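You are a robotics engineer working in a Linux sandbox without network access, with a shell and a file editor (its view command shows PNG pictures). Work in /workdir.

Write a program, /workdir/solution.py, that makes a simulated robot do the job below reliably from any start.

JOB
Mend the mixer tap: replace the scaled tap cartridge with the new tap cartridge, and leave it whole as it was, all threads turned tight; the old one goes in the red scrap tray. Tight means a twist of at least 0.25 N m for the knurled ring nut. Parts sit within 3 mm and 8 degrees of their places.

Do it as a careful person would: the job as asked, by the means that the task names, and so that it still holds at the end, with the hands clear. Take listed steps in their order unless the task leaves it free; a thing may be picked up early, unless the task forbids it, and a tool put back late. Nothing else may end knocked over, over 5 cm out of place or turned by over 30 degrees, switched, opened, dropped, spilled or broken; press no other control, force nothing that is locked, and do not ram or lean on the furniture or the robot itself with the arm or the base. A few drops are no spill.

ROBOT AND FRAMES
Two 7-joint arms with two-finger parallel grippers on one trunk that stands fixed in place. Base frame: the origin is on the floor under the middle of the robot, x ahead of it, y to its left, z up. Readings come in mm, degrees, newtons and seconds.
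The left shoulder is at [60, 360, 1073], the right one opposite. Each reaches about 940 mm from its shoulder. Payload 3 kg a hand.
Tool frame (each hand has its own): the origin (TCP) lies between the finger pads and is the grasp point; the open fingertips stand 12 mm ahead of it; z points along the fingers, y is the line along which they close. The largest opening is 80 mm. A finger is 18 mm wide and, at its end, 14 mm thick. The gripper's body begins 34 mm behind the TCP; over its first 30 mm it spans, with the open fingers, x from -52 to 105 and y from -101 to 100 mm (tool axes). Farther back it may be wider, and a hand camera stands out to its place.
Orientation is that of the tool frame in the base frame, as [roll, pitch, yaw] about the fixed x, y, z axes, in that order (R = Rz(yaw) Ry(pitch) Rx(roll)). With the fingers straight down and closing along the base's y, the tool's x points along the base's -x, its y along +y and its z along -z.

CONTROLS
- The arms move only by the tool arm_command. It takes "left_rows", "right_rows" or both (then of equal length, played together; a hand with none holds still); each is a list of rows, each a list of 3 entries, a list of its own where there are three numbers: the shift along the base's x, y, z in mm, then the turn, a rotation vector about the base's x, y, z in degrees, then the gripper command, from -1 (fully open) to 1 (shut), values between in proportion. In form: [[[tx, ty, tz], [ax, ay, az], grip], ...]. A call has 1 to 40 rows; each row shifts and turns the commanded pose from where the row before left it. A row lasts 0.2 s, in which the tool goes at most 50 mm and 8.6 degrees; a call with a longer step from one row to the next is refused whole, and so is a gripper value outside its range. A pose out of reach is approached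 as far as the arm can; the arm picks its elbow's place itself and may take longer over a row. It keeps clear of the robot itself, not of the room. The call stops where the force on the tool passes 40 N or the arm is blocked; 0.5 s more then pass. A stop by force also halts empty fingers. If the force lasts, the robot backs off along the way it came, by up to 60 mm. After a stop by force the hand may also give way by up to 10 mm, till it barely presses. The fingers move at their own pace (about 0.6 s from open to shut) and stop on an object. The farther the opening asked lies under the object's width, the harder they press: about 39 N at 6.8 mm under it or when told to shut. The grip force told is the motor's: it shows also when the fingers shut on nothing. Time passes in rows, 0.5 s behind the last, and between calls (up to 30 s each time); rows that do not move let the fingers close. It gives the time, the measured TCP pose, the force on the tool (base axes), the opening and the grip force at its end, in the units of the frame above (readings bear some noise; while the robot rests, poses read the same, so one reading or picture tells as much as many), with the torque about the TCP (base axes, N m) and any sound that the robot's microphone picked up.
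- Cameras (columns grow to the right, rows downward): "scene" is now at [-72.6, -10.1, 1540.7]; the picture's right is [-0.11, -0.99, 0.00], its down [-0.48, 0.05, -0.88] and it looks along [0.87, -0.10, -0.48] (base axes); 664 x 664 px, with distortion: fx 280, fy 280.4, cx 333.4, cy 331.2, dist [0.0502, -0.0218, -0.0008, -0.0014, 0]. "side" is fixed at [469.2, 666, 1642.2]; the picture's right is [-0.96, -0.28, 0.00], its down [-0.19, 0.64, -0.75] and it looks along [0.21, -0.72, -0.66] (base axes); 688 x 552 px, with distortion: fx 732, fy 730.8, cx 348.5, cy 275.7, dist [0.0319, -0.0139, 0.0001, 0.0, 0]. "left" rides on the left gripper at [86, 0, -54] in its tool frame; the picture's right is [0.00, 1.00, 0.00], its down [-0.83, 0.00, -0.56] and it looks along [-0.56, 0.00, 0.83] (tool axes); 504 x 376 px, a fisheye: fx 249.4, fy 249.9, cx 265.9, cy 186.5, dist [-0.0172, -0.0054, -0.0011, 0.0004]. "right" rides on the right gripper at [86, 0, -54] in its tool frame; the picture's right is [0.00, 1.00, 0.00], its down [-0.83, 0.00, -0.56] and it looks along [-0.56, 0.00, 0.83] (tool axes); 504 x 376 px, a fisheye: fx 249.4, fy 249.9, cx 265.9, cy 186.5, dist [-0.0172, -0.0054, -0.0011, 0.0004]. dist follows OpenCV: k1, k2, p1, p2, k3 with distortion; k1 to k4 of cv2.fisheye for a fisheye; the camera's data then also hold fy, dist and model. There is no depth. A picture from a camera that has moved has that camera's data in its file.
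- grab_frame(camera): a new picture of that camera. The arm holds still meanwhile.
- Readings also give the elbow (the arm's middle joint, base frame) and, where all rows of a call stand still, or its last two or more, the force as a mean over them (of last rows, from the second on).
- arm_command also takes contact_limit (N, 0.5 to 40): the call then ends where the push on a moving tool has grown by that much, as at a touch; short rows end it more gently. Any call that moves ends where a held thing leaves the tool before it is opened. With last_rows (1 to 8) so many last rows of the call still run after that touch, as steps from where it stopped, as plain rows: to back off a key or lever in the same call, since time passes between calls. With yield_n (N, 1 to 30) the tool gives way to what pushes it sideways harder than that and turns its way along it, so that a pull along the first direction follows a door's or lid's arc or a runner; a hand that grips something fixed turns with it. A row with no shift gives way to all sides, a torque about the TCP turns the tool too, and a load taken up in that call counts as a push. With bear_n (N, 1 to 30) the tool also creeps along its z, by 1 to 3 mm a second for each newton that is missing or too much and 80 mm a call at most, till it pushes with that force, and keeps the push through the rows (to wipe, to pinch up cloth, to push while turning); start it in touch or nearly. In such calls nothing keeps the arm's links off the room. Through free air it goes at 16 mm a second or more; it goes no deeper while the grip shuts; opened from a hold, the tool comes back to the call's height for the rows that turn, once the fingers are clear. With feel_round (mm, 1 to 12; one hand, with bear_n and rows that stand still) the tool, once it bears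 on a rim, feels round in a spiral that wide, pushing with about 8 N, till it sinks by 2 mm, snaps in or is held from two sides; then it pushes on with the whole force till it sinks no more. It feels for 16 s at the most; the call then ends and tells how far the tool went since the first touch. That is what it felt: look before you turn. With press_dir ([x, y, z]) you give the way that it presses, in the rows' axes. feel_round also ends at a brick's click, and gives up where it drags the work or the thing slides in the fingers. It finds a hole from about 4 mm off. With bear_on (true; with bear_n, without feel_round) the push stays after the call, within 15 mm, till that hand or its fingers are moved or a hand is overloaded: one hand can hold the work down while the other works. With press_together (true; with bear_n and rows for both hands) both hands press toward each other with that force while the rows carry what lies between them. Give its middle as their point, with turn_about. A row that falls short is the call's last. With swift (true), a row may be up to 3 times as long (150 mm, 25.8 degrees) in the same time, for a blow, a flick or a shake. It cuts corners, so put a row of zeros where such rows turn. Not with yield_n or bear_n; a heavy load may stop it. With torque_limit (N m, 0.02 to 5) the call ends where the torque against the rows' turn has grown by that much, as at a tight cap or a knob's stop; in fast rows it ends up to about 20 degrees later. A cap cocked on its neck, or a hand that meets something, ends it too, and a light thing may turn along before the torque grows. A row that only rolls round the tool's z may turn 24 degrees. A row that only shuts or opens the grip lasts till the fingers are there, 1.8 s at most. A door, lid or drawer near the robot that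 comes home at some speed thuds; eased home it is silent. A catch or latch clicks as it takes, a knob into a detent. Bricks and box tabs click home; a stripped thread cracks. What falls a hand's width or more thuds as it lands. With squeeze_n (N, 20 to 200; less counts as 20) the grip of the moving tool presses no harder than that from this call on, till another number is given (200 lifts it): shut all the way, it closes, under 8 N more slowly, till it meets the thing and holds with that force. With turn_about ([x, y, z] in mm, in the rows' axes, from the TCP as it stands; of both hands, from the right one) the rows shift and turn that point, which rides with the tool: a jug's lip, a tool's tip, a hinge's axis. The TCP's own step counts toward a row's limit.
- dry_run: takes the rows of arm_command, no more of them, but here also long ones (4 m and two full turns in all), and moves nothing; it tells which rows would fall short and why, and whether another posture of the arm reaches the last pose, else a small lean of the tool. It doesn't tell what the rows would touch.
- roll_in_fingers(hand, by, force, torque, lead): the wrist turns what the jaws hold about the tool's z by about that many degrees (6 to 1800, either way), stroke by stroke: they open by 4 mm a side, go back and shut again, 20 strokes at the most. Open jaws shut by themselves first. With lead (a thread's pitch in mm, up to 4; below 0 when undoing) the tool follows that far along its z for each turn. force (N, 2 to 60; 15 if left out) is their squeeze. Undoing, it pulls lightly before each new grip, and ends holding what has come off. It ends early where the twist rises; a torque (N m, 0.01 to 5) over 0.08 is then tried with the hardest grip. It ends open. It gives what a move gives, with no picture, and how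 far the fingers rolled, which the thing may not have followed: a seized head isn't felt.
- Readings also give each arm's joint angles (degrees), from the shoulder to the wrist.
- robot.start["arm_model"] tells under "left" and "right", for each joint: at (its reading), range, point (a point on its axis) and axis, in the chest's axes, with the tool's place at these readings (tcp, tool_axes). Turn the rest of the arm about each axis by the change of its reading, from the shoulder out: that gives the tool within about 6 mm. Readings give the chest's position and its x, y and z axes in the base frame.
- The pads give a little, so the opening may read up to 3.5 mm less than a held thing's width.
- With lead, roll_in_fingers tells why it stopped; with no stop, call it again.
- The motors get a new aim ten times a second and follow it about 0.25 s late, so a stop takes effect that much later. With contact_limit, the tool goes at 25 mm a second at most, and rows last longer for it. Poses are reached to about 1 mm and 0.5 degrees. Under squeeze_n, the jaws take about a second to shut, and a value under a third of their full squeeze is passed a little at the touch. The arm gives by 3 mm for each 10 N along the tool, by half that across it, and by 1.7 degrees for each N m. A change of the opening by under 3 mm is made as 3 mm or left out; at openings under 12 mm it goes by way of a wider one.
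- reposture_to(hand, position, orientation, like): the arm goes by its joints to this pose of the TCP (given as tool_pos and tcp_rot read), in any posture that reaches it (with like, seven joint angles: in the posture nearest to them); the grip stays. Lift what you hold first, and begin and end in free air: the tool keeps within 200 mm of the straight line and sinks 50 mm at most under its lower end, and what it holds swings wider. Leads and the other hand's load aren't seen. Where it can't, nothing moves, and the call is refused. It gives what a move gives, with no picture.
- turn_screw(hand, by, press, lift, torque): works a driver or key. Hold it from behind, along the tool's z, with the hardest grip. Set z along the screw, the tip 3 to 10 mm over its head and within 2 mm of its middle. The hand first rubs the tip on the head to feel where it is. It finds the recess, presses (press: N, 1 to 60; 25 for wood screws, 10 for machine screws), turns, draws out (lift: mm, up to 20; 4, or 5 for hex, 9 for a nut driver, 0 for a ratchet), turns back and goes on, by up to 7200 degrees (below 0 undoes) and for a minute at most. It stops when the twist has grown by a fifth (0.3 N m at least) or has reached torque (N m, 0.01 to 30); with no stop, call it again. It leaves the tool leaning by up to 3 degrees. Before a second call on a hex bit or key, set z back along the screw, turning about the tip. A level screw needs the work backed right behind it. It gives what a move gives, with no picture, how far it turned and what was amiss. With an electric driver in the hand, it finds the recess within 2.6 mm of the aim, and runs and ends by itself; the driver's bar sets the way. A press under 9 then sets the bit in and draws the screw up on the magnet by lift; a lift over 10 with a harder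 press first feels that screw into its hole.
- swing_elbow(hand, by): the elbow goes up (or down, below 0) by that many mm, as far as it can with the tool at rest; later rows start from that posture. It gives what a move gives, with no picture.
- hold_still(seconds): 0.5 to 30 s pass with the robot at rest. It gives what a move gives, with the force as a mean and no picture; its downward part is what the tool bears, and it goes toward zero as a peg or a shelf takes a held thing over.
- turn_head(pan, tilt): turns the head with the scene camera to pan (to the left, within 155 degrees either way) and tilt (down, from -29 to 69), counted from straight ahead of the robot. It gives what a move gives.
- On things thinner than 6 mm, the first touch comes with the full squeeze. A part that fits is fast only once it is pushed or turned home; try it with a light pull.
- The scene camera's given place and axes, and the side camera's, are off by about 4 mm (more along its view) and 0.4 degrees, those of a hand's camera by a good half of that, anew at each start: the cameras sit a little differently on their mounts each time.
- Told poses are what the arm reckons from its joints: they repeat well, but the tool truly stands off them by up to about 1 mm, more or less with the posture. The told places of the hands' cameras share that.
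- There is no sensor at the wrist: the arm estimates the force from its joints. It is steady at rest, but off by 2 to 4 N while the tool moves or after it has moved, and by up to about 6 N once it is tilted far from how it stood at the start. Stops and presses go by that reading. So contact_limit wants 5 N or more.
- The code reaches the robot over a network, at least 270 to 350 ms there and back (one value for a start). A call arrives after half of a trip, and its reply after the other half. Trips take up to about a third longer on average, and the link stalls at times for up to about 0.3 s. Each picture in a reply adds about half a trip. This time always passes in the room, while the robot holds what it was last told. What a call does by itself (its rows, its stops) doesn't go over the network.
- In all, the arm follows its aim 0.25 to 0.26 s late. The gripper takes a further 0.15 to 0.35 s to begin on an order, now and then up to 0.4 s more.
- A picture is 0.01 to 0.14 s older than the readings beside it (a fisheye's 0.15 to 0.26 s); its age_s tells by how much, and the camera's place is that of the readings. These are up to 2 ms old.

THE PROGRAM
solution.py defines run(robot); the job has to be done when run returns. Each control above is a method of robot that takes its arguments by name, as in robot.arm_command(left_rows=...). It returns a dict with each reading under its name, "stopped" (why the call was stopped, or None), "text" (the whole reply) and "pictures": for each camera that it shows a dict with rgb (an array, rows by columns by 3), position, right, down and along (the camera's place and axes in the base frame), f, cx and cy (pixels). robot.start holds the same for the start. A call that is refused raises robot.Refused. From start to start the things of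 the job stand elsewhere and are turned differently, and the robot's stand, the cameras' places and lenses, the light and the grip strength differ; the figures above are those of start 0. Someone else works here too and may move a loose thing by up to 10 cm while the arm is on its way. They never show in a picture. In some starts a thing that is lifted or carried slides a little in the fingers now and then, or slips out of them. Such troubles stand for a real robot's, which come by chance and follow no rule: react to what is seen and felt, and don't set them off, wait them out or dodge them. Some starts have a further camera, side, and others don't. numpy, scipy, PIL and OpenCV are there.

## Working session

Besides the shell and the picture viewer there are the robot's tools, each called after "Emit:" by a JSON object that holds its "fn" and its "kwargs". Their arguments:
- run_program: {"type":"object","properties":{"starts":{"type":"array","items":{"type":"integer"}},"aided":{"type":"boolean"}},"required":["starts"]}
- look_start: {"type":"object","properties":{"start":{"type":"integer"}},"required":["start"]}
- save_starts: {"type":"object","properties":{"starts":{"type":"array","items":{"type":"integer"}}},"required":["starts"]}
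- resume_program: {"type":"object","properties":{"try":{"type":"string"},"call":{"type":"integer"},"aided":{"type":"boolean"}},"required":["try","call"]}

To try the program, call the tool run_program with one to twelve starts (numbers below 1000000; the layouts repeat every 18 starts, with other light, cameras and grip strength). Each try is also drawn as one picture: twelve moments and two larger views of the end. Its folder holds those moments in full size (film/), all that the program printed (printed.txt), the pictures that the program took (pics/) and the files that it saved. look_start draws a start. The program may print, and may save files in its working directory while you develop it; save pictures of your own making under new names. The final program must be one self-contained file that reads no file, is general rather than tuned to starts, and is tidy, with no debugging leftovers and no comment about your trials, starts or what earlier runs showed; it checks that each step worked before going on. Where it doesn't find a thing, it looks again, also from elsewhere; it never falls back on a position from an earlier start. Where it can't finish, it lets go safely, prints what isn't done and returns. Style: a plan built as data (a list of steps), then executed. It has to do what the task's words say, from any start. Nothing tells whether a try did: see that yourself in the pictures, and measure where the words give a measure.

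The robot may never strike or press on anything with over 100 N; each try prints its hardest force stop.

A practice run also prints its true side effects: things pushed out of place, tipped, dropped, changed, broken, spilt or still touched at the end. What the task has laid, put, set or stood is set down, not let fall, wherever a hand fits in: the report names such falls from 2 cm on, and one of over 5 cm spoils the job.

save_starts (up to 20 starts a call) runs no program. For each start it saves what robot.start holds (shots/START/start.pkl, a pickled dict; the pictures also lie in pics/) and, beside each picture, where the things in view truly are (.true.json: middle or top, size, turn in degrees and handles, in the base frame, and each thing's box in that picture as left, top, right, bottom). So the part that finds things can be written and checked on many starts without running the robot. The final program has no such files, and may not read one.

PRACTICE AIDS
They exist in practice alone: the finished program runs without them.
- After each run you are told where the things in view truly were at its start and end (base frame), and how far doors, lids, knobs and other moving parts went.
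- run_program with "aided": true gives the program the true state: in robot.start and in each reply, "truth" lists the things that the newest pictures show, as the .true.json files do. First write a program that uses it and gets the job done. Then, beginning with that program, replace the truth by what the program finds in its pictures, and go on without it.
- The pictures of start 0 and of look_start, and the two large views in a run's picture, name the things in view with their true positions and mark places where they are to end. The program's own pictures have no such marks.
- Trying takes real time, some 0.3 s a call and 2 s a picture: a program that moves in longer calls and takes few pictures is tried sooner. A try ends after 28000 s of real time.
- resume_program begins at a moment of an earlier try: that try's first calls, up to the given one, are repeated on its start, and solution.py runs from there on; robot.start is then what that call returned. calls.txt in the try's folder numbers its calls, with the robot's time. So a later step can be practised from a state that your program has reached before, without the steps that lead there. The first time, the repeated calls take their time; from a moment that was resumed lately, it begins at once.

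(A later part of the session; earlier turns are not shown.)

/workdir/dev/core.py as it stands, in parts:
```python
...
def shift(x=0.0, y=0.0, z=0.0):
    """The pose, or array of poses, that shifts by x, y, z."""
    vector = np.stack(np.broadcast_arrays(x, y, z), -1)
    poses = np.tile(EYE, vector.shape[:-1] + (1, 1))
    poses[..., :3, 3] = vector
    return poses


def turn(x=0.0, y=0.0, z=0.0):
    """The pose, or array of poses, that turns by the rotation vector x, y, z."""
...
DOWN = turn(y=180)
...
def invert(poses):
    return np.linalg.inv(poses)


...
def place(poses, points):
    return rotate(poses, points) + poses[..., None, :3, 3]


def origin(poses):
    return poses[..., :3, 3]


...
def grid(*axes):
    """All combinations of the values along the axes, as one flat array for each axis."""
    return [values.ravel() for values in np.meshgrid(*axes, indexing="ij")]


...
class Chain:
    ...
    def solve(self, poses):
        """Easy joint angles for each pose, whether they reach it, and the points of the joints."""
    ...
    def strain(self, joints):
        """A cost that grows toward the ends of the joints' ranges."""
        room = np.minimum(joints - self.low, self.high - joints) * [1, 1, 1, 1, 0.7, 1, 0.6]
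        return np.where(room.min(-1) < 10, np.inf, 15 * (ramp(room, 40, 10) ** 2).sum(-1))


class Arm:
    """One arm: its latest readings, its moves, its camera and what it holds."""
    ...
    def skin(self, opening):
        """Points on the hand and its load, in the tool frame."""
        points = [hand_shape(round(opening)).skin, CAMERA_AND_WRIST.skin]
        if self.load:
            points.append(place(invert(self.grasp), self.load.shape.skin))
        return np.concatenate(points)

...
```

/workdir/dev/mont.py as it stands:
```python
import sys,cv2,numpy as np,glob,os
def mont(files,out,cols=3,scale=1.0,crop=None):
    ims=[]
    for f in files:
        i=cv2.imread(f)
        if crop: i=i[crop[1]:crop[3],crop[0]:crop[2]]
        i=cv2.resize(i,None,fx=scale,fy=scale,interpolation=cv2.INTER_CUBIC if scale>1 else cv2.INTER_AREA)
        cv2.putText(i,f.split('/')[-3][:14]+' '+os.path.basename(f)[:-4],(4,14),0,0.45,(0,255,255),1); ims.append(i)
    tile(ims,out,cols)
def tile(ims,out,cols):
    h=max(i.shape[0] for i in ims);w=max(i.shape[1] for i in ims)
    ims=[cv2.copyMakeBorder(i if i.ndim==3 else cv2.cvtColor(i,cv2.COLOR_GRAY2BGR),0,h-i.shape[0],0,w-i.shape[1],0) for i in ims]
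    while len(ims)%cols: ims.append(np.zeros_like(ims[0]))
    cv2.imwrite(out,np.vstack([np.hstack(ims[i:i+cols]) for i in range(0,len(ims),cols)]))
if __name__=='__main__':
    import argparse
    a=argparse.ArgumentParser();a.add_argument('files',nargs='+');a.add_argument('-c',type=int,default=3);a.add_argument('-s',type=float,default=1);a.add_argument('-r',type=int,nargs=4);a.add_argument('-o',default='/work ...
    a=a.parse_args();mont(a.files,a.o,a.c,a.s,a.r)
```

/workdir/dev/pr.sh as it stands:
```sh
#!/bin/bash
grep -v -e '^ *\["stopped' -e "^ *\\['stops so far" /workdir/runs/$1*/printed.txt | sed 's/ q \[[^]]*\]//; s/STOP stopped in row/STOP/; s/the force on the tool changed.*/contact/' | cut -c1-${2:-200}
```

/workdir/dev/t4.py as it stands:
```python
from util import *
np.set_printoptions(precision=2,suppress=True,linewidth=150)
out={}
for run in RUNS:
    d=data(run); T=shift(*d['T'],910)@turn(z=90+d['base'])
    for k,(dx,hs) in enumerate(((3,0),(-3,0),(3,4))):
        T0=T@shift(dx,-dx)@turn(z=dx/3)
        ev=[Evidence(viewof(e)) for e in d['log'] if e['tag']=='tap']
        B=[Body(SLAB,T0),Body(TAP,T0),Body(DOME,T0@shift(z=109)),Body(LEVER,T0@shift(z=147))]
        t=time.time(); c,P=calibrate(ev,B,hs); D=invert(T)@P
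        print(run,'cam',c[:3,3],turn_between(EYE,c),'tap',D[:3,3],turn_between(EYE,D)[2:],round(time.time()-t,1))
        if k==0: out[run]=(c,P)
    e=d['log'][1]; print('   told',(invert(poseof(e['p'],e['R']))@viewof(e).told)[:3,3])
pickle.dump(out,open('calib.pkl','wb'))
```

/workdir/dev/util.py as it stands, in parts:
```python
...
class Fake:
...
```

View /workdir/start0/pics/000_side.png

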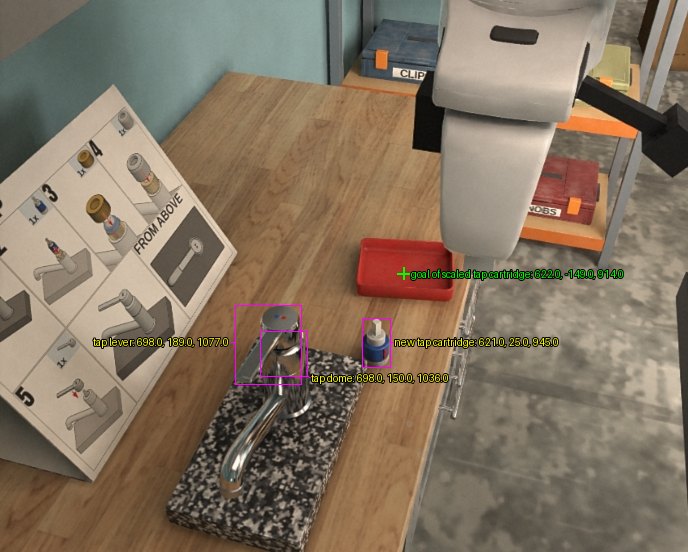

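```bash
cd /workdir/dev; cat src/*.py > core.py; rm -f ../m.png; timeout 570 python t9.py
```

```text
0 q 0.49 [ 3.4 -3.1 -5.3] -0.2 2.2s  | leaf q0.54 [ 956.   89. 1037.] | tray q1.32 [ 0. -0.] | new  q0.89 [2. 1.] 6.0s
1 q 0.41 [-4.5 -5.7 -7.3] -0.5 2.2s  | leaf q0.56 [ 999.  254. 1035.] | tray q1.19 [ 3. -7.] | new  q0.72 [ 4. -4.] 5.1s
2 q 0.36 [ 0.3 -1.1 -8.1] -1.3 2.2s  | leaf q0.52 [ 589.  669. 1034.] | tray q1.32 [ 3. -3.] | new  q0.92 [-1. -1.] 5.1s
3 q 0.47 [ 0.4 -2.5  0.8] -0.2 2.2s  | leaf q0.76 [ 869.  156. 1043.] | tray q1.30 [ 2. -3.] | new  q0.87 [ 0. -1.] 5.0s
4 q 0.47 [-0.6 -2.5 -6.3] -0.3 2.1s  | leaf q0.68 [ 871.  170. 1036.] | tray q1.27 [ 2. -4.] | new  q0.76 [-1. -5.] 5.8s
5 q 0.37 [ 2.5 -0.4 -0.9] -0.6 2.0s  | leaf q0.76 [ 866.  -39. 1042.] | tray q1.28 [1. 1.] | new  q0.70 [1. 1.] 4.9s
6 q 0.45 [ 0.6  1.6 -2. ] 0.1 2.0s  | leaf q0.48 [ 954.  230. 1041.] | tray q1.22 [-2. -1.] | new  q0.75 [-4. -1.] 4.8s
7 q 0.45 [-1.1  1.4 -5.8] -0.5 2.1s  | leaf q0.49 [ 974.  181. 1037.] | tray q1.25 [-0. -5.] | new  q0.85 [-3. -1.] 6.4s
8 q 0.49 [-2.3 -2.1  2. ] -0.4 2.1s  | leaf q0.59 [ 956.  194. 1045.] | tray q1.28 [ 1. -3.] | new  q0.88 [-0. -2.] 7.2s
9 q 0.51 [-1.1 -1.6 -6.5] -0.2 2.0s  | leaf q0.52 [ 901.  137. 1036.] | tray q1.29 [ 1. -4.] | new  q0.77 [ 1. -3.] 4.6s
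10 q 0.46 [ 0.3 -0.3 -1.4] -0.1 2.0s  | leaf q0.52 [ 918.  102. 1041.] | tray q1.24 [ 0. -0.] | new  q0.74 [-3. -4.] 5.7s
11 q 0.48 [ 0.8 -1.3 -5.5] -0.6 2.0s  | leaf q0.75 [ 873.  113. 1037.] | tray q1.31 [-0. -4.] | new  q0.67 [1. 0.] 4.6s
12 q 0.49 [-3.7 -4.5 -6.6] -0.3 2.0s  | leaf q0.73 [ 840.   36. 1036.] | tray q1.25 [ 4. -6.] | new  q0.65 [ 2. -5.] 4.8s
13 q 0.50 [ 0.5 -3.7 -1.3] -0.4 2.1s  | leaf q0.52 [ 951.  219. 1041.] | tray q1.31 [ 2. -5.] | new  q0.88 [ 2. -2.] 6.1s
14 q 0.44 [-1.4  0.1 -1.2] -0.7 2.0s  | leaf q0.79 [ 894.  -20. 1041.] | tray q1.17 [ 1. -0.] | new  q0.73 [-0.  1.] 4.6s
15 q 0.48 [0.4 1.8 1.4] -0.0 1.9s  | leaf q0.47 [ 956.  121. 1044.] | tray q1.31 [-3.  0.] | new  q0.84 [-2.  2.] 5.7s
16 q 0.50 [-0.6 -4.  -7. ] -0.2 2.0s  | leaf q0.44 [1045.  310. 1036.] | tray q1.29 [ 3. -5.] | new  q0.84 [ 1. -2.] 4.9s
17 q 0.50 [-0.7  0.3 -2. ] -0.6 2.1s  | leaf q0.56 [ 968.  195. 1041.] | tray q1.31 [-2. -3.] | new  q0.65 [ 1. -0.] 5.0s
18 q 0.48 [ 0.5 -2.3 -4.8] -0.3 2.1s  | leaf q0.50 [ 956.   88. 1038.] | tray q1.28 [ 2. -2.] | new  q0.78 [-0. -3.] 4.9s
19 q 0.48 [ 1.  -3.2 -2.9] -0.7 2.1s  | leaf q0.51 [ 993.  257. 1040.] | tray q1.24 [ 1. -2.] | new  q0.88 [ 1. -0.] 4.8s
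20 q 0.36 [2.6 2.9 1.4] 0.4 2.1s  | leaf q0.48 [ 585.  666. 1044.] | tray q1.29 [-2. -3.] | new  q0.90 [-2. -3.] 4.8s
21 q 0.42 [ 2.9 -3.7 -2.1] 0.0 2.1s  | leaf q0.71 [-20.  -0.] | tray q1.27 [ 1. -0.] | new  q0.74 [3. 2.] 5.0s
22 q 0.45 [ 0.  -3.9 -8.2] -0.3 2.2s  | leaf q0.76 [-15.  -3.] | tray q1.28 [ 3. -4.] | new  q0.78 [ 3. -3.] 4.9s
23 q 0.47 [ 0.4 -2.3 -2.2] -0.1 2.2s  | leaf q0.57 [ 868.  -39. 1040.] | tray q1.12 [2. 0.] | new  q0.46 [1. 0.] 5.2s
35 q 0.44 [-0.6 -2.1 -1.4] -0.6 2.2s  | leaf q0.43 [ 971.  196. 1041.] | tray q1.24 [-0. -4.] | new  q0.57 [ 3. -1.] 5.2s
38 q 0.35 [ 0.6 -0.4  1.5] -0.1 1.9s  | leaf q0.58 [-12. -19.] | tray q1.22 [-0.  1.] | new  q0.82 [-2. -0.] 6.0s
56 q 0.37 [-1.5 -1.2 -1.2] -0.2 1.9s  | leaf q0.62 [ 588.  669. 1041.] | tray q1.19 [-1.  1.] | new  q0.75 [-2. -1.] 5.8s
100 q 0.49 [-0.8  1.2 -3.8] -0.5 2.0s  | leaf q0.59 [ 918.   99. 1039.] | tray q1.29 [-2. -4.] | new  q0.82 [-4. -4.] 5.6s
101 q 0.45 [-2.4 -0.  -5.3] -0.3 2.0s  | leaf q0.75 [ 871.  109. 1037.] | tray q1.26 [-1. -6.] | new  q0.58 [-3. -4.] 4.6s
808 q 0.49 [-3.3 -3.9 -2.5] -0.3 2.0s  | leaf q0.48 [1042.  306. 1040.] | tray q1.21 [ 5. -4.] | new  q0.68 [ 1. -0.] 5.6s
1002 q 0.47 [-2.1 -4.5 -3. ] -0.3 2.0s  | leaf q0.72 [ 838.   38. 1040.] | tray q1.18 [ 5. -5.] | new  q0.68 [ 3. -3.] 4.6s
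4242 q 0.45 [-2.4 -1.6 -3.8] -0.4 2.0s  | leaf q0.93 [ 838.   35. 1039.] | tray q1.32 [ 3. -7.] | new  q0.77 [ 0. -6.] 4.5s
5003 q 0.46 [ 1.5 -1.  -1.9] -0.3 2.0s  | leaf q0.44 [ 967.  197. 1041.] | tray q1.25 [-1. -0.] | new  q0.49 [-1.  1.] 4.8s
31337 q 0.44 [ 1.7 -3.1 -2.3] 0.1 2.0s  | leaf q0.39 [ 970.  197. 1040.] | tray q1.28 [ 1. -0.] | new  q0.52 [2. 2.] 5.2s
77777 q 0.43 [-1.  -1.2 -7.4] -0.3 2.2s  | leaf q0.54 [ 969.  194. 1035.] | tray q1.29 [ 0. -4.] | new  q0.51 [ 1. -1.] 5.0s
123456 q 0.49 [ 0.1 -1.4 -4.6] -1.0 2.1s  | leaf q0.87 [ 835.   38. 1038.] | tray q1.30 [-0. -4.] | new  q0.79 [-0. -2.] 5.0s
654321 q 0.46 [-2.   0.3  2.2] -0.0 2.2s  | leaf q0.71 [ 862.  156. 1045.] | tray q1.17 [-5.  0.] | new  q0.71 [-4. -1.] 5.1s
999998 q 0.48 [-0.9 -0.6 -3.2] -0.6 2.1s  | leaf q0.53 [ 954.  196. 1039.] | tray q1.28 [-0. -4.] | new  q0.87 [-1. -5.] 4.8s
```

View /workdir/m.png

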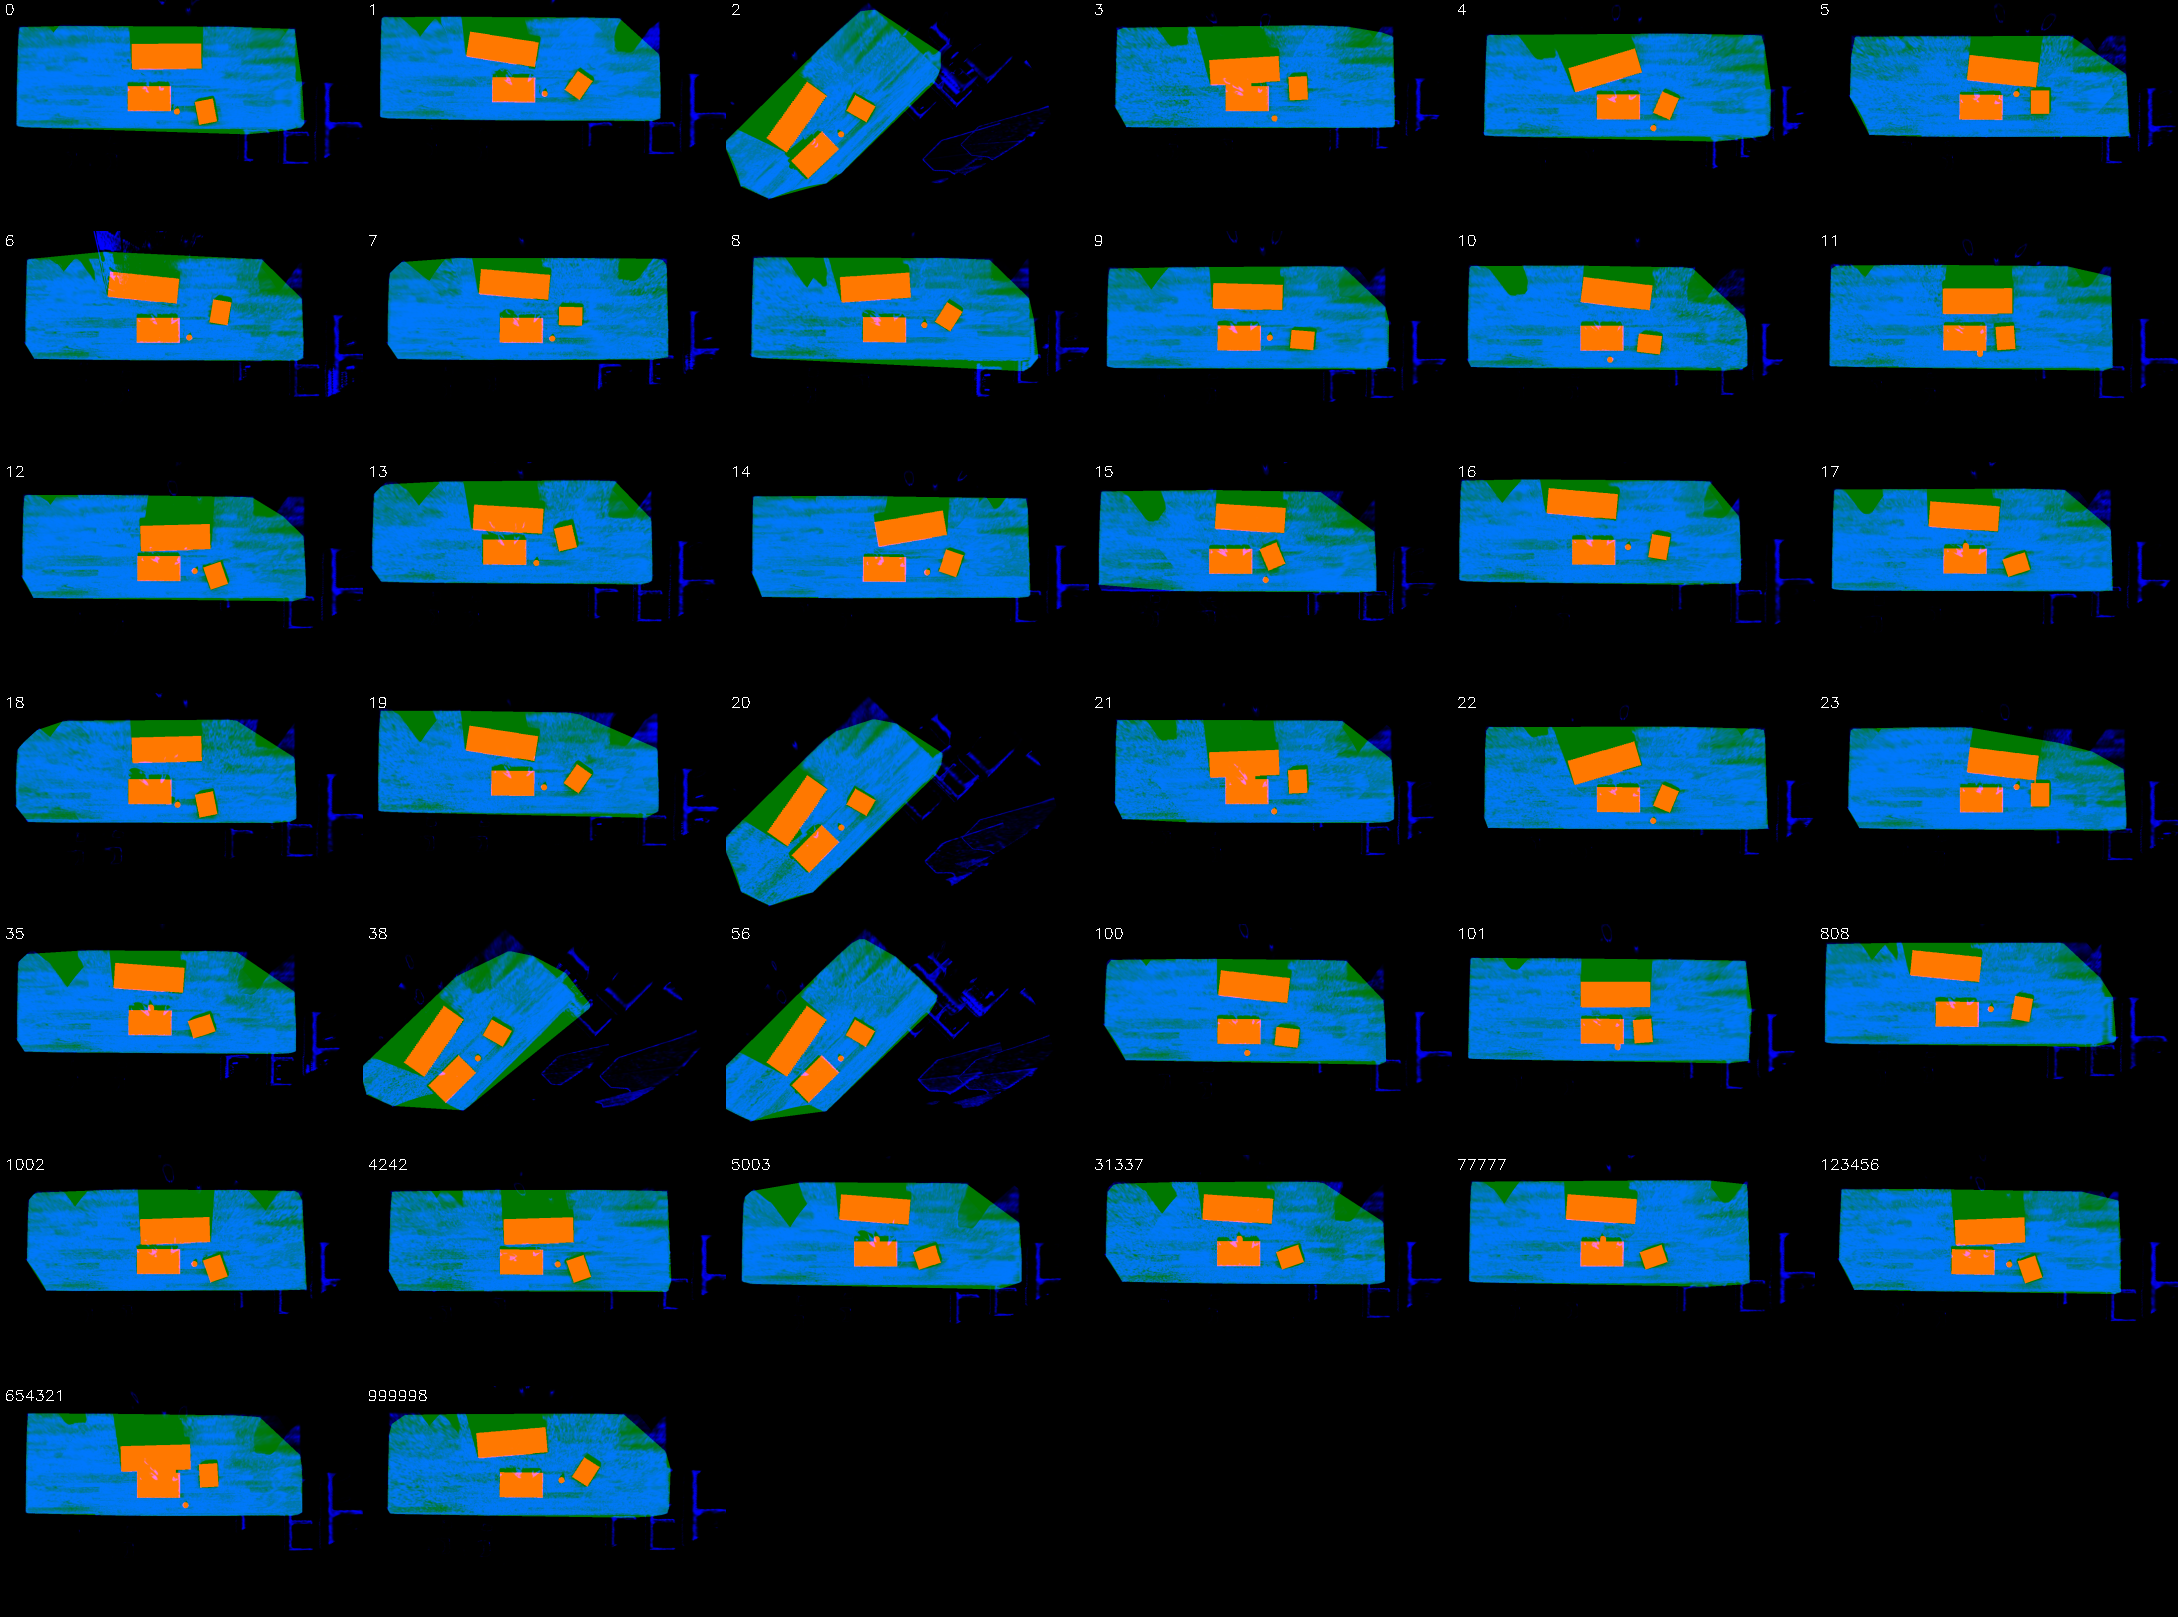

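```bash
cd /workdir/dev; cat > t11.py <<'E'
from util import *
r=Fake(0); rd=dict(r.start); A=[Arm(r,s,rd) for s in('left','right')]
for a in A:
    c=a.chain; print(a.side,'low',c.low,'high',c.high,'sign',c.roll_sign); print(place(invert(c.tool),c.points)); print(c.points); print(a.camera, origin(a.rest))
a=A[0]
P=shift(698,150,1050)@turn(z=np.arange(-180,180,30))@DOWN
t=time.time(); q,ok,pts=a.chain.solve(P); print(time.time()-t); print(np.c_[np.arange(-180,180,30),q,ok,a.chain.strain(q)]); print(pts[6])
P=shift(*grid(np.arange(400,900,10),np.arange(-300,600,20),[960]))@DOWN
t=time.time(); q,ok,pts=a.chain.solve(P); print(len(P),time.time()-t)
print(len(a.skin(80)))
E
python t11.py; sed -i 's/calibrate(ev,B,hs)/calibrate(ev,B)/; s/((3,0),(-3,0),(3,4))/((3,0),(-3,0))/' t4.py; python t4.py; python t5.py
```

```text
left low [-164.  -99. -164.    6. -164.  -33. -209.] high [164.  99. 164. 148. 164. 179. 119.] sign -1.0
[[ 428.96   90.26  283.22]
 [ 428.96   90.26  283.22]
 [ 514.9    98.88  -20.78]
 [ 436.89   84.15  -43.18]
 [  86.44   16.25 -207.  ]
 [  86.44   16.25 -207.  ]
 [  -0.09   -0.03 -100.  ]]
[[  60.14  359.98 1072.9 ]
 [  60.14  359.98 1072.9 ]
 [ -25.75  368.81 1376.9 ]
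 [  52.24  353.98 1399.3 ]
 [ 402.61  285.64 1563.1 ]
 [ 402.61  285.64 1563.1 ]
 [ 489.11  269.2  1456.1 ]]
[ 85.3   -0.45 -54.7 ] [ 390.14  359.98 1356.2 ]
right low [-164.  -99. -164.    6. -164.  -33. -209.] high [164.  99. 164. 148. 164. 179. 119.] sign 1.0
[[ 411.6  -246.67  285.82]
 [ 411.6  -246.67  285.82]
 [ 452.58 -265.05  -26.97]
 [ 381.93 -224.06  -38.68]
 [  76.05  -44.31 -207.  ]
 [  76.05  -44.31 -207.  ]
 [  -0.     -0.01 -100.  ]]
[[  59.86 -360.02 1072.9 ]
 [  59.86 -360.02 1072.9 ]
 [  18.85 -378.31 1385.7 ]
 [  89.57 -337.44 1397.4 ]
 [ 395.74 -158.16 1565.7 ]
 [ 395.74 -158.16 1565.7 ]
 [ 471.85 -113.99 1458.7 ]]
[ 87.2    0.25 -54.4 ] [ 389.86 -360.02 1358.6 ]
0.008386611938476562
[[-180.     11.19   22.89    8.36   90.53   -3.53   66.84 -159.68    1.      1.81]
 [-150.     11.92   22.85    7.49   90.53   -3.16   66.83 -129.9     1.      0.  ]
 [-120.     12.4    22.83    6.92   90.52   -2.92   66.82 -100.04    1.      0.  ]
 [ -90.     12.66   22.83    6.62   90.51   -2.79   66.82  -70.11    1.      0.  ]
 [ -60.     12.72   22.83    6.54   90.5    -2.76   66.83  -40.13    1.      0.  ]
 [ -30.     12.67   22.84    6.6    90.49   -2.79   66.83  -10.12    1.      0.  ]
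 [   0.     12.59   22.85    6.69   90.48   -2.83   66.83   19.9     1.      0.  ]
 [  30.     12.51   22.85    6.78   90.49   -2.86   66.83   49.92    1.      0.  ]
 [  60.     12.52   22.84    6.76   90.5    -2.86   66.83   79.91    1.      4.56]
 [  90.     12.7    22.83    6.54   90.51   -2.76   66.82  109.85    1.       inf]
 [ 120.     13.08   22.8     6.09   90.53   -2.57   66.81  139.74    1.       inf]
 [ 150.     13.65   22.77    5.42   90.54   -2.28   66.8  -190.43    1.     13.88]]
[[  60.14  359.98 1072.9 ]
 [  60.14  359.98 1072.9 ]
 [ 179.91  333.17 1364.12]
 [ 251.48  307.35 1332.24]
 [ 615.31  179.95 1257.  ]
 [ 615.31  179.95 1257.  ]
 [ 698.09  149.97 1150.  ]]
2250 0.13214778900146484
2095
016_start1 cam [ 2.59 -2.84 -4.9 ] [0.08 0.25 0.08] tap [-0.43 -0.11  0.  ] [0.05] 2.3
016_start1 cam [ 2.64 -2.89 -4.94] [0.07 0.24 0.1 ] tap [-0.46 -0.07  0.  ] [-0.03] 2.1
   told [ 84.7    0.32 -54.25]
016_start3 cam [-0.24 -0.75  0.4 ] [0.01 0.14 0.07] tap [ 0.2 -0.3  0. ] [0.14] 2.1
016_start3 cam [-0.18 -0.81  0.38] [-0.01  0.11  0.12] tap [ 0.16 -0.23  0.  ] [0.01] 2.0
   told [ 85.16   0.   -54.05]
016_start4 cam [-0.11  1.06  1.69] [-0.18  0.07  0.  ] tap [-0.47  0.32  0.  ] [0.09] 2.0
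016_start4 cam [-0.09  1.12  1.63] [-0.16  0.05  0.04] tap [-0.59  0.39  0.  ] [-0.05] 2.1
   told [ 86.12   0.68 -54.65]
016_start5 cam [ 0.45 -1.13 -2.99] [-0.1   0.12  0.01] tap [ 0.07 -0.35  0.  ] [0.15] 2.0
016_start5 cam [ 0.49 -1.18 -3.03] [-0.12  0.1   0.06] tap [ 0.08 -0.31  0.  ] [0.05] 2.1
   told [ 85.03   0.25 -54.5 ]
016_start6 cam [0.24 1.67 3.2 ] [-0.17  0.16  0.02] tap [0.31 0.31 0.  ] [0.11] 2.0
016_start6 cam [0.32 1.62 3.23] [-0.18  0.12  0.08] tap [0.29 0.34 0.  ] [-0.01] 2.0
   told [ 85.97   0.82 -55.35]
016_start7 cam [0.75 2.09 0.42] [-0.09  0.05 -0.  ] tap [-0.34  0.29  0.  ] [0.06] 2.0
016_start7 cam [0.8  2.06 0.39] [-0.09  0.03  0.05] tap [-0.36  0.32  0.  ] [-0.05] 2.0
   told [ 84.74   0.01 -55.  ]
016_start1 seated tap lever d [ 1.78  0.32 -0.39] [ 0.25 -0.67 -0.21] q 0.47 s 32 t 0.09 w 42.4
016_start1 held tap lever d [-2.6   0.53  0.92] [-0.32 -0.94 -0.24] q 0.65 s 43 t 0.09 w 42.4
016_start1 seated tap dome d [-0.57  0.19  0.01] [-0.52 -0.15 -0.  ] q 0.65 s 27 t 0.07 w 51.2
016_start1 held tap dome d [0.39 0.27 0.27] [0.5  0.26 0.  ] q 1.25 s 52 t 0.07 w 51.2
016_start1 seated knurled ring nut d [-0.62  0.71  0.15] [-0.04 -0.35 -0.  ] q 0.30 s 16 t 0.06 w 47.2
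016_start1 held new tap cartridge d [-0.96  1.23  1.69] [0.07 0.08 0.78] q 0.87 s 66 t 0.08 w 22.4
016_start3 seated tap lever d [ 1.48  0.   -0.06] [-0.07 -1.02 -0.19] q 0.46 s 31 t 0.09 w 42.6
016_start3 held tap lever d [-0.02  0.11  0.1 ] [ 0.09 -1.   -0.05] q 0.57 s 38 t 0.09 w 42.6
016_start3 seated tap dome d [-1.07  0.17  0.25] [-0.51 -0.11 -0.  ] q 0.60 s 25 t 0.07 w 51.1
016_start3 held tap dome d [-0.01  0.34 -0.05] [-0.13  0.21  0.  ] q 1.18 s 49 t 0.07 w 51.1
016_start3 seated knurled ring nut d [-0.8   0.3   2.04] [-0.01  0.3  -0.  ] q 0.27 s 14 t 0.06 w 46.7
016_start3 held new tap cartridge d [-1.33  0.19 -1.43] [-1.06 -0.15 -0.02] q 0.74 s 60 t 0.08 w 22.2
016_start4 seated tap lever d [ 0.06 -0.36 -0.18] [ 0.16 -0.54  0.01] q 0.50 s 34 t 0.09 w 42.6
016_start4 held tap lever d [-0.22 -0.29 -0.04] [-0.06 -0.33  0.02] q 0.59 s 40 t 0.09 w 42.6
016_start4 seated tap dome d [-0.33  0.02  0.42] [-0.  -0.2  0. ] q 0.58 s 24 t 0.07 w 51.2
016_start4 held tap dome d [0.16 0.11 0.7 ] [0.81 0.07 0.  ] q 1.24 s 51 t 0.07 w 51.2
016_start4 seated knurled ring nut d [-0.17  0.24  1.73] [ 0.41 -0.17 -0.  ] q 0.26 s 14 t 0.06 w 47.1
016_start5 seated tap lever d [-0.06  0.73  0.54] [-0.09 -0.95  0.09] q 0.52 s 34 t 0.10 w 42.5
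016_start5 held tap lever d [0.28 0.87 0.83] [-0.43 -0.85  0.08] q 0.62 s 41 t 0.09 w 42.5
016_start5 seated tap dome d [-1.19  0.11  0.5 ] [ 0.1  -0.06 -0.  ] q 0.58 s 24 t 0.07 w 51.2
016_start5 held tap dome d [-0.24  0.08  0.4 ] [ 0.74 -0.04 -0.  ] q 1.15 s 47 t 0.07 w 51.2
016_start5 seated knurled ring nut d [-1.55  0.1   1.52] [ 0.6  -0.19 -0.  ] q 0.28 s 15 t 0.06 w 46.9
016_start6 seated tap lever d [1.52 0.18 1.11] [-0.08 -0.8   0.16] q 0.53 s 37 t 0.09 w 42.5
016_start6 held tap lever d [ 1.34 -0.08  1.09] [-0.13 -0.72  0.2 ] q 0.61 s 42 t 0.09 w 42.5
016_start6 seated tap dome d [0.13 0.52 1.02] [-0.11 -0.1  -0.  ] q 0.61 s 25 t 0.07 w 51.1
016_start6 held tap dome d [0.51 0.59 0.66] [ 0.74 -0.17 -0.  ] q 1.15 s 48 t 0.07 w 51.1
016_start6 seated knurled ring nut d [0.11 0.74 0.95] [0.53 0.03 0.  ] q 0.23 s 13 t 0.06 w 47.0
016_start6 held new tap cartridge d [-1.25  0.67  0.22] [-0.3   0.45 -1.09] q 0.76 s 60 t 0.08 w 22.3
016_start7 seated tap lever d [ 2.09 -0.47 -1.19] [ 0.58 -0.17 -0.2 ] q 0.50 s 35 t 0.09 w 42.6
016_start7 held tap lever d [ 0.53 -0.7  -0.24] [ 0.41 -0.25 -0.05] q 0.59 s 41 t 0.09 w 42.6
016_start7 seated tap dome d [-0.33  0.45 -0.16] [-0.21  0.07  0.  ] q 0.65 s 27 t 0.07 w 51.3
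016_start7 held tap dome d [0.44 0.22 0.47] [ 0.98 -0.17  0.  ] q 1.31 s 54 t 0.07 w 51.3
016_start7 seated knurled ring nut d [0.51 0.11 2.03] [0.7  0.07 0.  ] q 0.28 s 16 t 0.06 w 46.9
016_start7 held new tap cartridge d [ 0.22 -0.1   0.94] [-0.81 -0.28  0.12] q 0.90 s 66 t 0.08 w 22.3
```

```bash
cd /workdir/dev; ./pr.sh 016_start3 230 | grep -n -A3 -B3 undo | head -60; ls ../runs/016_start3; grep -i nut ../runs/016_start*/*.txt | grep -v printed | head
```

```text
56-jaws t 94.3 left [697.8, 99.9, 1045.6] [179.9, 0.0, 179.7] F [0.7, -0.7, 0.1] T [0.21, 0.04, -0.18] open 57.8 0.1  
57-go t 96.6 left [697.4, 99.6, 1043.5] [-179.9, -0.4, 49.9] F [0.2, -0.6, -0.9] T [0.16, 0.2, 0.0] open 57.8 0.1  
58-jaws t 98.6 left [697.9, 99.5, 1043.5] [-179.9, -0.4, 50.3] F [0.7, -0.6, -0.5] T [0.38, 0.45, 0.05] open 46.5 39.9  
59:undo t 101.4 left [698.5, 100.3, 1044.5] [-179.9, -0.2, -129.6] F [4.3, 1.2, -1.2] T [0.31, 0.44, 0.08] open 46.5 40.1  
60-jaws t 102.6 left [697.4, 99.3, 1044.4] [-179.9, -0.2, -129.6] F [2.1, 0.0, -0.9] T [0.2, 0.39, -0.01] open 57.6 0.0  
61-go t 106.7 left [698.2, 101.3, 1045.0] [180.0, 0.0, -49.8] F [-0.1, 0.0, 0.5] T [0.3, -0.06, -0.2] open 57.6 0.0  
62-      ['left hand out of reach, approached as far as the arm can: row 5 (row 5: joint 7 at its end (1 is at the shoulder); short by 0.0 mm and 20.0 degrees)']
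63-jaws t 108.7 left [697.6, 100.7, 1044.9] [-180.0, 0.0, -50.0] F [-2.7, 0.2, 1.0] T [0.21, -0.2, -0.25] open 46.5 40.1  
64:undo t 109.9 left [697.6, 100.7, 1044.9] [179.9, 0.0, -50.0] F [-2.7, -0.2, 1.0] T [0.17, -0.13, -0.26] open 46.5 40.0  
65-      ['left hand out of reach, approached as far as the arm can: row 1 (row 1: joint 7 at its end (1 is at the shoulder); short by 0.0 mm and 20.0 degrees)']
66-jaws t 112.5 left [697.5, 99.4, 1045.0] [179.9, 0.0, -49.9] F [0.1, 1.1, 0.9] T [0.12, 0.02, -0.23] open 57.6 0.0  
67-go t 113.6 left [697.5, 99.5, 1045.1] [179.9, 0.0, -49.9] F [0.3, 1.1, 0.9] T [0.13, 0.05, -0.24] open 57.6 0.0  
68-      ['left hand out of reach, approached as far as the arm can: row 1 (row 1: joint 7 at its end (1 is at the shoulder); short by 1.0 mm and 20.0 degrees)']
69-jaws t 115.3 left [697.9, 100.0, 1044.8] [180.0, 0.1, -49.8] F [-1.3, 2.8, 1.1] T [0.42, -0.26, -0.28] open 46.5 39.8  
70:undo t 116.4 left [697.9, 100.0, 1044.8] [180.0, 0.1, -49.8] F [-1.0, 3.1, 1.0] T [0.41, -0.25, -0.28] open 46.5 39.6  
71-      ['left hand out of reach, approached as far as the arm can: row 1 (row 1: joint 7 at its end (1 is at the shoulder); short by 0.0 mm and 20.0 degrees)']
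72-jaws t 117.9 left [697.9, 99.4, 1044.6] [180.0, 0.0, -49.9] F [0.6, 0.3, 0.6] T [0.2, 0.06, -0.19] open 57.6 0.1  
73-go t 119.0 left [698.0, 99.5, 1044.6] [180.0, 0.0, -49.8] F [0.5, 0.2, 0.7] T [0.19, 0.02, -0.18] open 57.6 0.1  
74-      ['left hand out of reach, approached as far as the arm can: row 1 (row 1: joint 7 at its end (1 is at the shoulder); short by 0.0 mm and 20.0 degrees)']
75-jaws t 120.9 left [698.4, 99.9, 1044.6] [-179.9, 0.0, -49.8] F [3.9, -1.1, 0.1] T [0.44, -0.22, -0.28] open 46.5 40.3  
76:undo t 122.0 left [698.3, 99.9, 1044.6] [-179.9, -0.1, -49.9] F [4.6, -0.9, 0.2] T [0.03, 0.29, -0.26] open 46.5 40.3  
77-      ['left hand out of reach, approached as far as the arm can: row 1 (row 1: joint 7 at its end (1 is at the shoulder); short by 0.0 mm and 20.0 degrees)']
78-jaws t 123.7 left [698.3, 99.9, 1044.6] [-179.9, 0.0, -49.9] F [0.8, 0.2, 0.1] T [0.14, 0.06, -0.22] open 57.6 0.1  
79-go t 124.8 left [698.3, 99.9, 1044.6] [-179.9, 0.0, -49.9] F [1.0, 0.3, -0.1] T [0.15, 0.07, -0.22] open 57.6 0.0  
80-      ['left hand out of reach, approached as far as the arm can: row 1 (row 1: joint 7 at its end (1 is at the shoulder); short by 1.0 mm and 20.0 degrees)']
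81-jaws t 126.8 left [698.3, 99.9, 1044.6] [-179.9, 0.0, -49.9] F [1.4, 0.6, 0.2] T [-0.18, 0.44, -0.26] open 46.5 40.4  
82:undo t 127.9 left [698.1, 99.9, 1044.7] [-180.0, 0.0, -49.9] F [-0.3, -1.1, 0.1] T [0.24, 0.11, -0.25] open 46.5 39.7  
83-      ['left hand out of reach, approached as far as the arm can: row 1 (row 1: joint 7 at its end (1 is at the shoulder); short by 0.0 mm and 20.0 degrees)']
84-jaws t 129.3 left [698.1, 99.9, 1044.6] [-179.9, 0.0, -49.9] F [1.1, 0.2, -0.1] T [0.14, 0.07, -0.21] open 57.6 0.0  
85-go t 130.5 left [698.1, 99.9, 1044.7] [-179.9, 0.0, -49.9] F [0.9, -0.2, 0.3] T [0.17, 0.04, -0.22] open 57.6 0.0  
86-      ['left hand out of reach, approached as far as the arm can: row 1 (row 1: joint 7 at its end (1 is at the shoulder); short by 0.0 mm and 20.0 degrees)']
87-jaws t 132.4 left [698.1, 99.9, 1044.7] [-179.9, 0.0, -49.9] F [1.3, 0.8, 0.7] T [-0.17, 0.39, -0.26] open 46.5 39.7  
88:undo t 133.4 left [698.1, 99.9, 1044.7] [-180.0, 0.0, -50.0] F [1.4, 0.9, 0.0] T [0.41, -0.26, -0.24] open 46.5 39.7  
89-      ['left hand out of reach, approached as far as the arm can: row 1 (row 1: joint 7 at its end (1 is at the shoulder); short by 0.0 mm and 20.0 degrees)']
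90-jaws t 134.7 left [698.1, 99.9, 1044.6] [-180.0, 0.0, -50.0] F [0.9, 0.1, 0.1] T [0.15, 0.08, -0.23] open 57.6 0.0  
91-go t 135.7 left [698.1, 99.9, 1044.7] [-180.0, 0.0, -50.0] F [1.1, 0.3, -0.1] T [0.13, 0.11, -0.22] open 57.6 0.1  
92-      ['left hand out of reach, approached as far as the arm can: row 1 (row 1: joint 7 at its end (1 is at the shoulder); short by 0.0 mm and 17.0 degrees)']
93-jaws t 137.7 left [698.1, 99.9, 1044.6] [-180.0, 0.0, -50.0] F [1.5, 0.6, -0.2] T [0.42, -0.23, -0.23] open 46.5 40.1  
94:undo t 138.8 left [698.1, 99.9, 1044.6] [-180.0, 0.0, -50.0] F [-0.2, -1.0, -0.1] T [0.39, 0.0, -0.26] open 46.5 40.1  
95-      ['left hand out of reach, approached as far as the arm can: row 1 (row 1: joint 7 at its end (1 is at the shoulder); short by 0.0 mm and 20.0 degrees)']
96-jaws t 140.3 left [698.1, 99.9, 1044.6] [-180.0, 0.0, -50.0] F [1.1, 0.3, 0.0] T [0.15, 0.09, -0.22] open 57.6 0.1  
97-go t 141.3 left [698.1, 99.9, 1044.6] [-180.0, 0.0, -50.0] F [0.9, 0.3, -0.1] T [0.13, 0.08, -0.22] open 57.6 0.1  
98-      ['left hand out of reach, approached as far as the arm can: row 1 (row 1: joint 7 at its end (1 is at the shoulder); short by 0.0 mm and 17.0 degrees)']
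99-jaws t 143.4 left [698.1, 99.9, 1044.6] [-180.0, 0.0, -50.0] F [2.9, 1.7, 1.0] T [-0.15, 0.36, -0.2] open 46.5 39.9  
100:undo t 144.4 left [698.1, 99.9, 1044.6] [-180.0, 0.1, -50.0] F [-0.5, -1.0, -0.3] T [0.48, -0.28, -0.25] open 46.5 39.5  
101-      ['left hand out of reach, approached as far as the arm can: row 1 (row 1: joint 7 at its end (1 is at the shoulder); short by 0.0 mm and 20.0 degrees)']
102-jaws t 145.7 left [698.1, 99.9, 1044.6] [-180.0, 0.0, -50.0] F [1.0, 0.4, -0.1] T [0.13, 0.09, -0.21] open 57.6 0.1  
103-go t 148.0 left [698.2, 99.8, 1044.8] [179.9, -0.2, 179.8] F [-0.4, -1.2, -1.0] T [0.31, 0.02, -0.12] open 57.6 0.1  
calls.txt
data.pkl
film
film.png
pics
printed.txt
solution.py
```

```bash
cd /workdir/dev; for e in e6 e7 e8 e9 e10 e11 e12; do echo "--- $e"; cat $e.py; done; cat ../runs/009*/printed.txt | cut -c1-260 | head -60
```

```text
--- e6
def run(robot):
    L,R=setup(robot)
    T=np.array([648,150.])
    at=lambda z,c=T:[c[0],c[1],z]
    try:
        park(L,[680,480],933,0)
        L.go(at(1110),down(0)); L.pic()
        L.go(at(1056),down(0),grip=g_of(40),step=15)
        L.jaws(0);L.pic()
        L.by([0,0,30],step=2);L.go(at(1110));look(L,'scaled')
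        park(L,[614,-97],964,0,45)
        L.go([522,143,1130],down(26)); L.go([522,143,1020],down(26)); L.pic()
        L.go([522,143,960.5],down(26),step=15); L.jaws(0); look(L,'new')
        L.go([522,143,1110],down(26))
        chk(L.go(at(1110),down(-90),step=25))
        chk(L.go(at(1110),down(-180)))
        L.go(at(1090),down(-180)); look(L,'new'); L.pic('side')
    except Drop: print('drop')
--- e7
def run(robot):
    L,R=setup(robot)
    T=np.array([648,150.])
    at=lambda z,c=T:[c[0],c[1],z]
    try:
        L.go(at(1110),down(-90),grip=g_of(45))
        L.go([512,162,1110],down(25)); L.go([512,162,1020],down(25)); L.pic()
        L.go([512,162,960.5],down(25),step=15); L.jaws(0); look(L,'new')
        chk(L.go([512,162,1110],down(25),step=20))
        chk(L.go(at(1110),down(-90),step=25))
        chk(L.go(at(1110),down(-180)))
        L.go(at(1090),down(-180)); fine(L,at(1090),down(-180)); look(L,'new'); L.pic('side')
    except Drop: print('drop')
--- e8
def run(robot):
    L,R=setup(robot)
    T=np.array([648,150.])
    at=lambda z,c=T:[c[0],c[1],z]
    print(L.get('opening')); look(L,'new')
    if L.get('opening')<10: return
    for dx,dy,da in [(3,0,0),(0,2,0),(1.2,0,0),(0,0,12),(0,0,6),(0,0,3),(0,0,0)]:
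        print('=====',dx,dy,da)
        c=T+[dx,dy]
        L.go(at(1092,c),down(-180+da))
        L.go(at(1062,c),down(-180+da),step=2,contact_limit=8)
        look(L,'new')
        if L.get('opening')<10: return
        if (dx,dy,da)!=(0,0,0): L.go(at(1092,L.p),step=5)
    L.rows([[Z,Z,1]]*10,'bear',bear_n=25)
    look(L,'new')
--- e9
def run(robot):
    L,R=setup(robot)
    T=np.array([648,150.])
    at=lambda z,c=T:[c[0],c[1],z]
    try:
        L.jaws(60); L.go(at(1130),down(-180)); L.go(at(1130),down(-90));look(L,'new')
        P=[680,481]
        L.go([*P,1130],down(0)); L.go([*P,990],down(0)); L.pic(); L.go([*P,926],down(0),step=15); L.jaws(0); L.pic()
        chk(L.go([*P,1110],down(0),step=25)); chk(L.go(at(1110),down(0),step=25)); chk(L.go(at(1110),down(90))); look(L,'nut')
    except Drop: print('drop')
--- e10
def run(robot):
    L,R=setup(robot)
    T=np.array([648,150.])
    at=lambda z,c=T:[c[0],c[1],z]
    L.jaws(60); L.go(at(1130),down(-180)); L.go(at(1130),down(-90))
    fetch(L,'knurled ring nut',17,90,60,T,90)
    for dx,dy in [(3,0),(0,2),(-1.5,0),(0,0)]:
        print('=====',dx,dy)
        c=T+[dx,dy]
        L.go(at(1075,c),down(90))
        L.go(at(1040,c),down(90),step=2,contact_limit=8)
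        look(L,'nut')
        if (dx,dy)!=(0,0): L.go(at(1075,L.p),step=5)
    for i in range(9):
        L.jaws(0)
        o=L.rows([[[0,0,-1.5*20/360],[0,0,-20],1]]*9,'screw',torque_limit=0.6)
        look(L,'nut')
        if o['stopped']: break
        L.jaws(58)
        L.rows([[Z,[0,0,22.5],L.grip]]*8,'ret')
        L.go(at(1045),down(90))
--- e11
def run(robot):
    L,R=setup(robot)
    T=np.array([648,150.])
    at=lambda z,c=T:[c[0],c[1],z]
    L.jaws(58); L.go(at(1044.5),down(0)); L.jaws(0)
    for i in range(6): L.rows([[Z,[0,0,1],1]],'undo')
    L.rows([[Z,[0,0,5],1]]*12,'undo'); look(L,'nut')
    L.rows([[Z,[0,0,-5],1]]*4,'tight')
    for i in range(14): L.rows([[Z,[0,0,-2.5],1]]*2,'tight')
    look(L,'nut')
    L.rows([[Z,[0,0,5],1]]*16,'undo'); look(L,'nut')
    L.jaws(58); L.go(at(1044.5),down(0))
    o=L.note(robot.roll_in_fingers(hand='left',by=360,force=25,torque=0.5,lead=1.5),'roll'); look(L,'nut')
    o=L.note(robot.roll_in_fingers(hand='left',by=90,force=25,torque=0.5,lead=1.5),'roll'); look(L,'nut')
    o=L.note(robot.roll_in_fingers(hand='left',by=90,force=25,torque=0.8,lead=1.5),'roll'); look(L,'nut')
--- e12
def run(robot):
    L,R=setup(robot)
    T=np.array([648,150.])
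    at=lambda z,c=T:[c[0],c[1],z]
    L.go(at(1120),down(0)); L.jaws(0)
    # slab height
    P=[590,290]; L.go(at(1120,P),down(-45)); L.go(at(1040,P),down(-45)); L.pic()
    L.go(at(1120,P),down(0)); 
    P=[648,85]; L.go(at(1120,P),down(90)); L.pic()
    P=[640,540]; L.go(at(1120,P),down(0))
    L.go(at(935,P),down(0)); L.go(at(915,P),contact_limit=5,step=1,tag='TOUCH 0'); L.by([0,0,10]); L.jaws(50); L.go(at(915,P),contact_limit=5,step=1,tag='TOUCH 0 open')
    for yaw,ths in ((0,(20,30,40,55,70)),(-179,(-30,-45,-55,-65,-75,-85))):
        L.go(at(1050,P),down(0)); L.go(at(1050,P),down(yaw/2)); L.go(at(1050,P),down(yaw))
        for th in ths:
            t=np.radians(abs(th)); h=max(15,(105 if th>0 else 60)*np.sin(t)-34*np.cos(t))+12+(20 if abs(th)>60 else 0)
            L.go(at(910+h+15,P)); L.go(at(910+h+15,P),down(yaw,th));  L.go(at(910+h,P),down(yaw,th))
            L.go(at(912,P),contact_limit=5,step=1.5,tag=f'TOUCH {th}'); print(L.get('joint angles'))
            if abs(th) in (55,75): robot.grab_frame(camera='scene'); robot.grab_frame(camera='side')
            L.by([0,0,40])
    L.go(at(1050,P)); L.go(at(1050,P),down(-179)); L.go(at(1050,P),down(-90)); L.go(at(1050,P),down(0))
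go t 187.2 left [649.1, 150.1, 1110.1] [179.9, 0.3, 90.1] F [0.3, 0.0, 0.3] T [-0.16, 0.07, 0.0] open 45.3 0.0  
go t 191.0 left [511.9, 162.5, 1109.8] [179.9, 0.0, -155.3] F [1.0, -0.3, 0.7] T [-0.13, 0.14, -0.34] open 45.3 0.1  
go t 192.5 left [512.1, 161.0, 1019.7] [179.8, -0.1, -155.1] F [0.7, 0.8, 0.6] T [-0.19, 0.11, -0.01] open 45.3 0.0  
go t 194.6 left [512.3, 162.3, 960.7] [179.8, -0.1, -155.0] F [-0.1, 0.5, 1.7] T [-0.01, -0.02, -0.17] open 45.3 0.0  
jaws t 196.8 left [512.5, 161.8, 960.8] [-179.9, -0.2, -155.1] F [0.3, 0.6, 0.7] T [-0.05, 0.03, -0.14] open 0.0 29.6  
   TRUE new tap cartridge [662.0, 160.0, 1056.0] -78.0 53 [1015.0, 1097.0]
go t 199.8 left [511.1, 162.6, 1110.7] [-179.9, -0.2, -155.1] F [-0.3, 0.9, 0.1] T [-0.1, 0.18, -0.15] open 0.0 29.5  
go t 203.6 left [648.2, 149.9, 1110.2] [179.9, 0.2, 90.2] F [-1.0, 1.0, 0.6] T [-0.27, -0.03, -0.15] open 0.0 29.7  
go t 206.9 left [648.0, 149.9, 1110.5] [179.9, 0.0, -0.1] F [-0.9, 0.4, 0.6] T [-0.23, 0.11, -0.11] open 0.0 29.5  
go t 207.9 left [648.1, 150.9, 1090.7] [179.9, -0.1, 0.1] F [-0.6, 0.0, 0.8] T [-0.26, -0.08, -0.18] open 0.0 29.3  
fine t 208.9 left [648.1, 149.7, 1089.1] [179.9, 0.0, 0.1] F [-0.2, 0.3, 0.7] T [-0.24, 0.01, -0.14] open 0.0 29.2  
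fine t 209.9 left [648.1, 149.6, 1090.2] [-179.6, 0.1, 0.2] F [0.1, 0.2, 1.0] T [-0.18, 0.12, -0.12] open 0.0 29.8  
fine t 211.0 left [648.2, 149.5, 1090.3] [179.9, -0.1, -0.4] F [0.4, 0.5, 1.2] T [-0.35, 0.16, -0.25] open 0.0 29.0  
fine t 212.0 left [647.1, 150.6, 1089.5] [179.9, -0.1, 0.2] F [0.6, 0.0, 1.5] T [-0.34, 0.12, -0.23] open 0.0 29.6  
   TRUE new tap cartridge [662.0, 160.0, 1056.0] -78.0 53 [1015.0, 1097.0]
```

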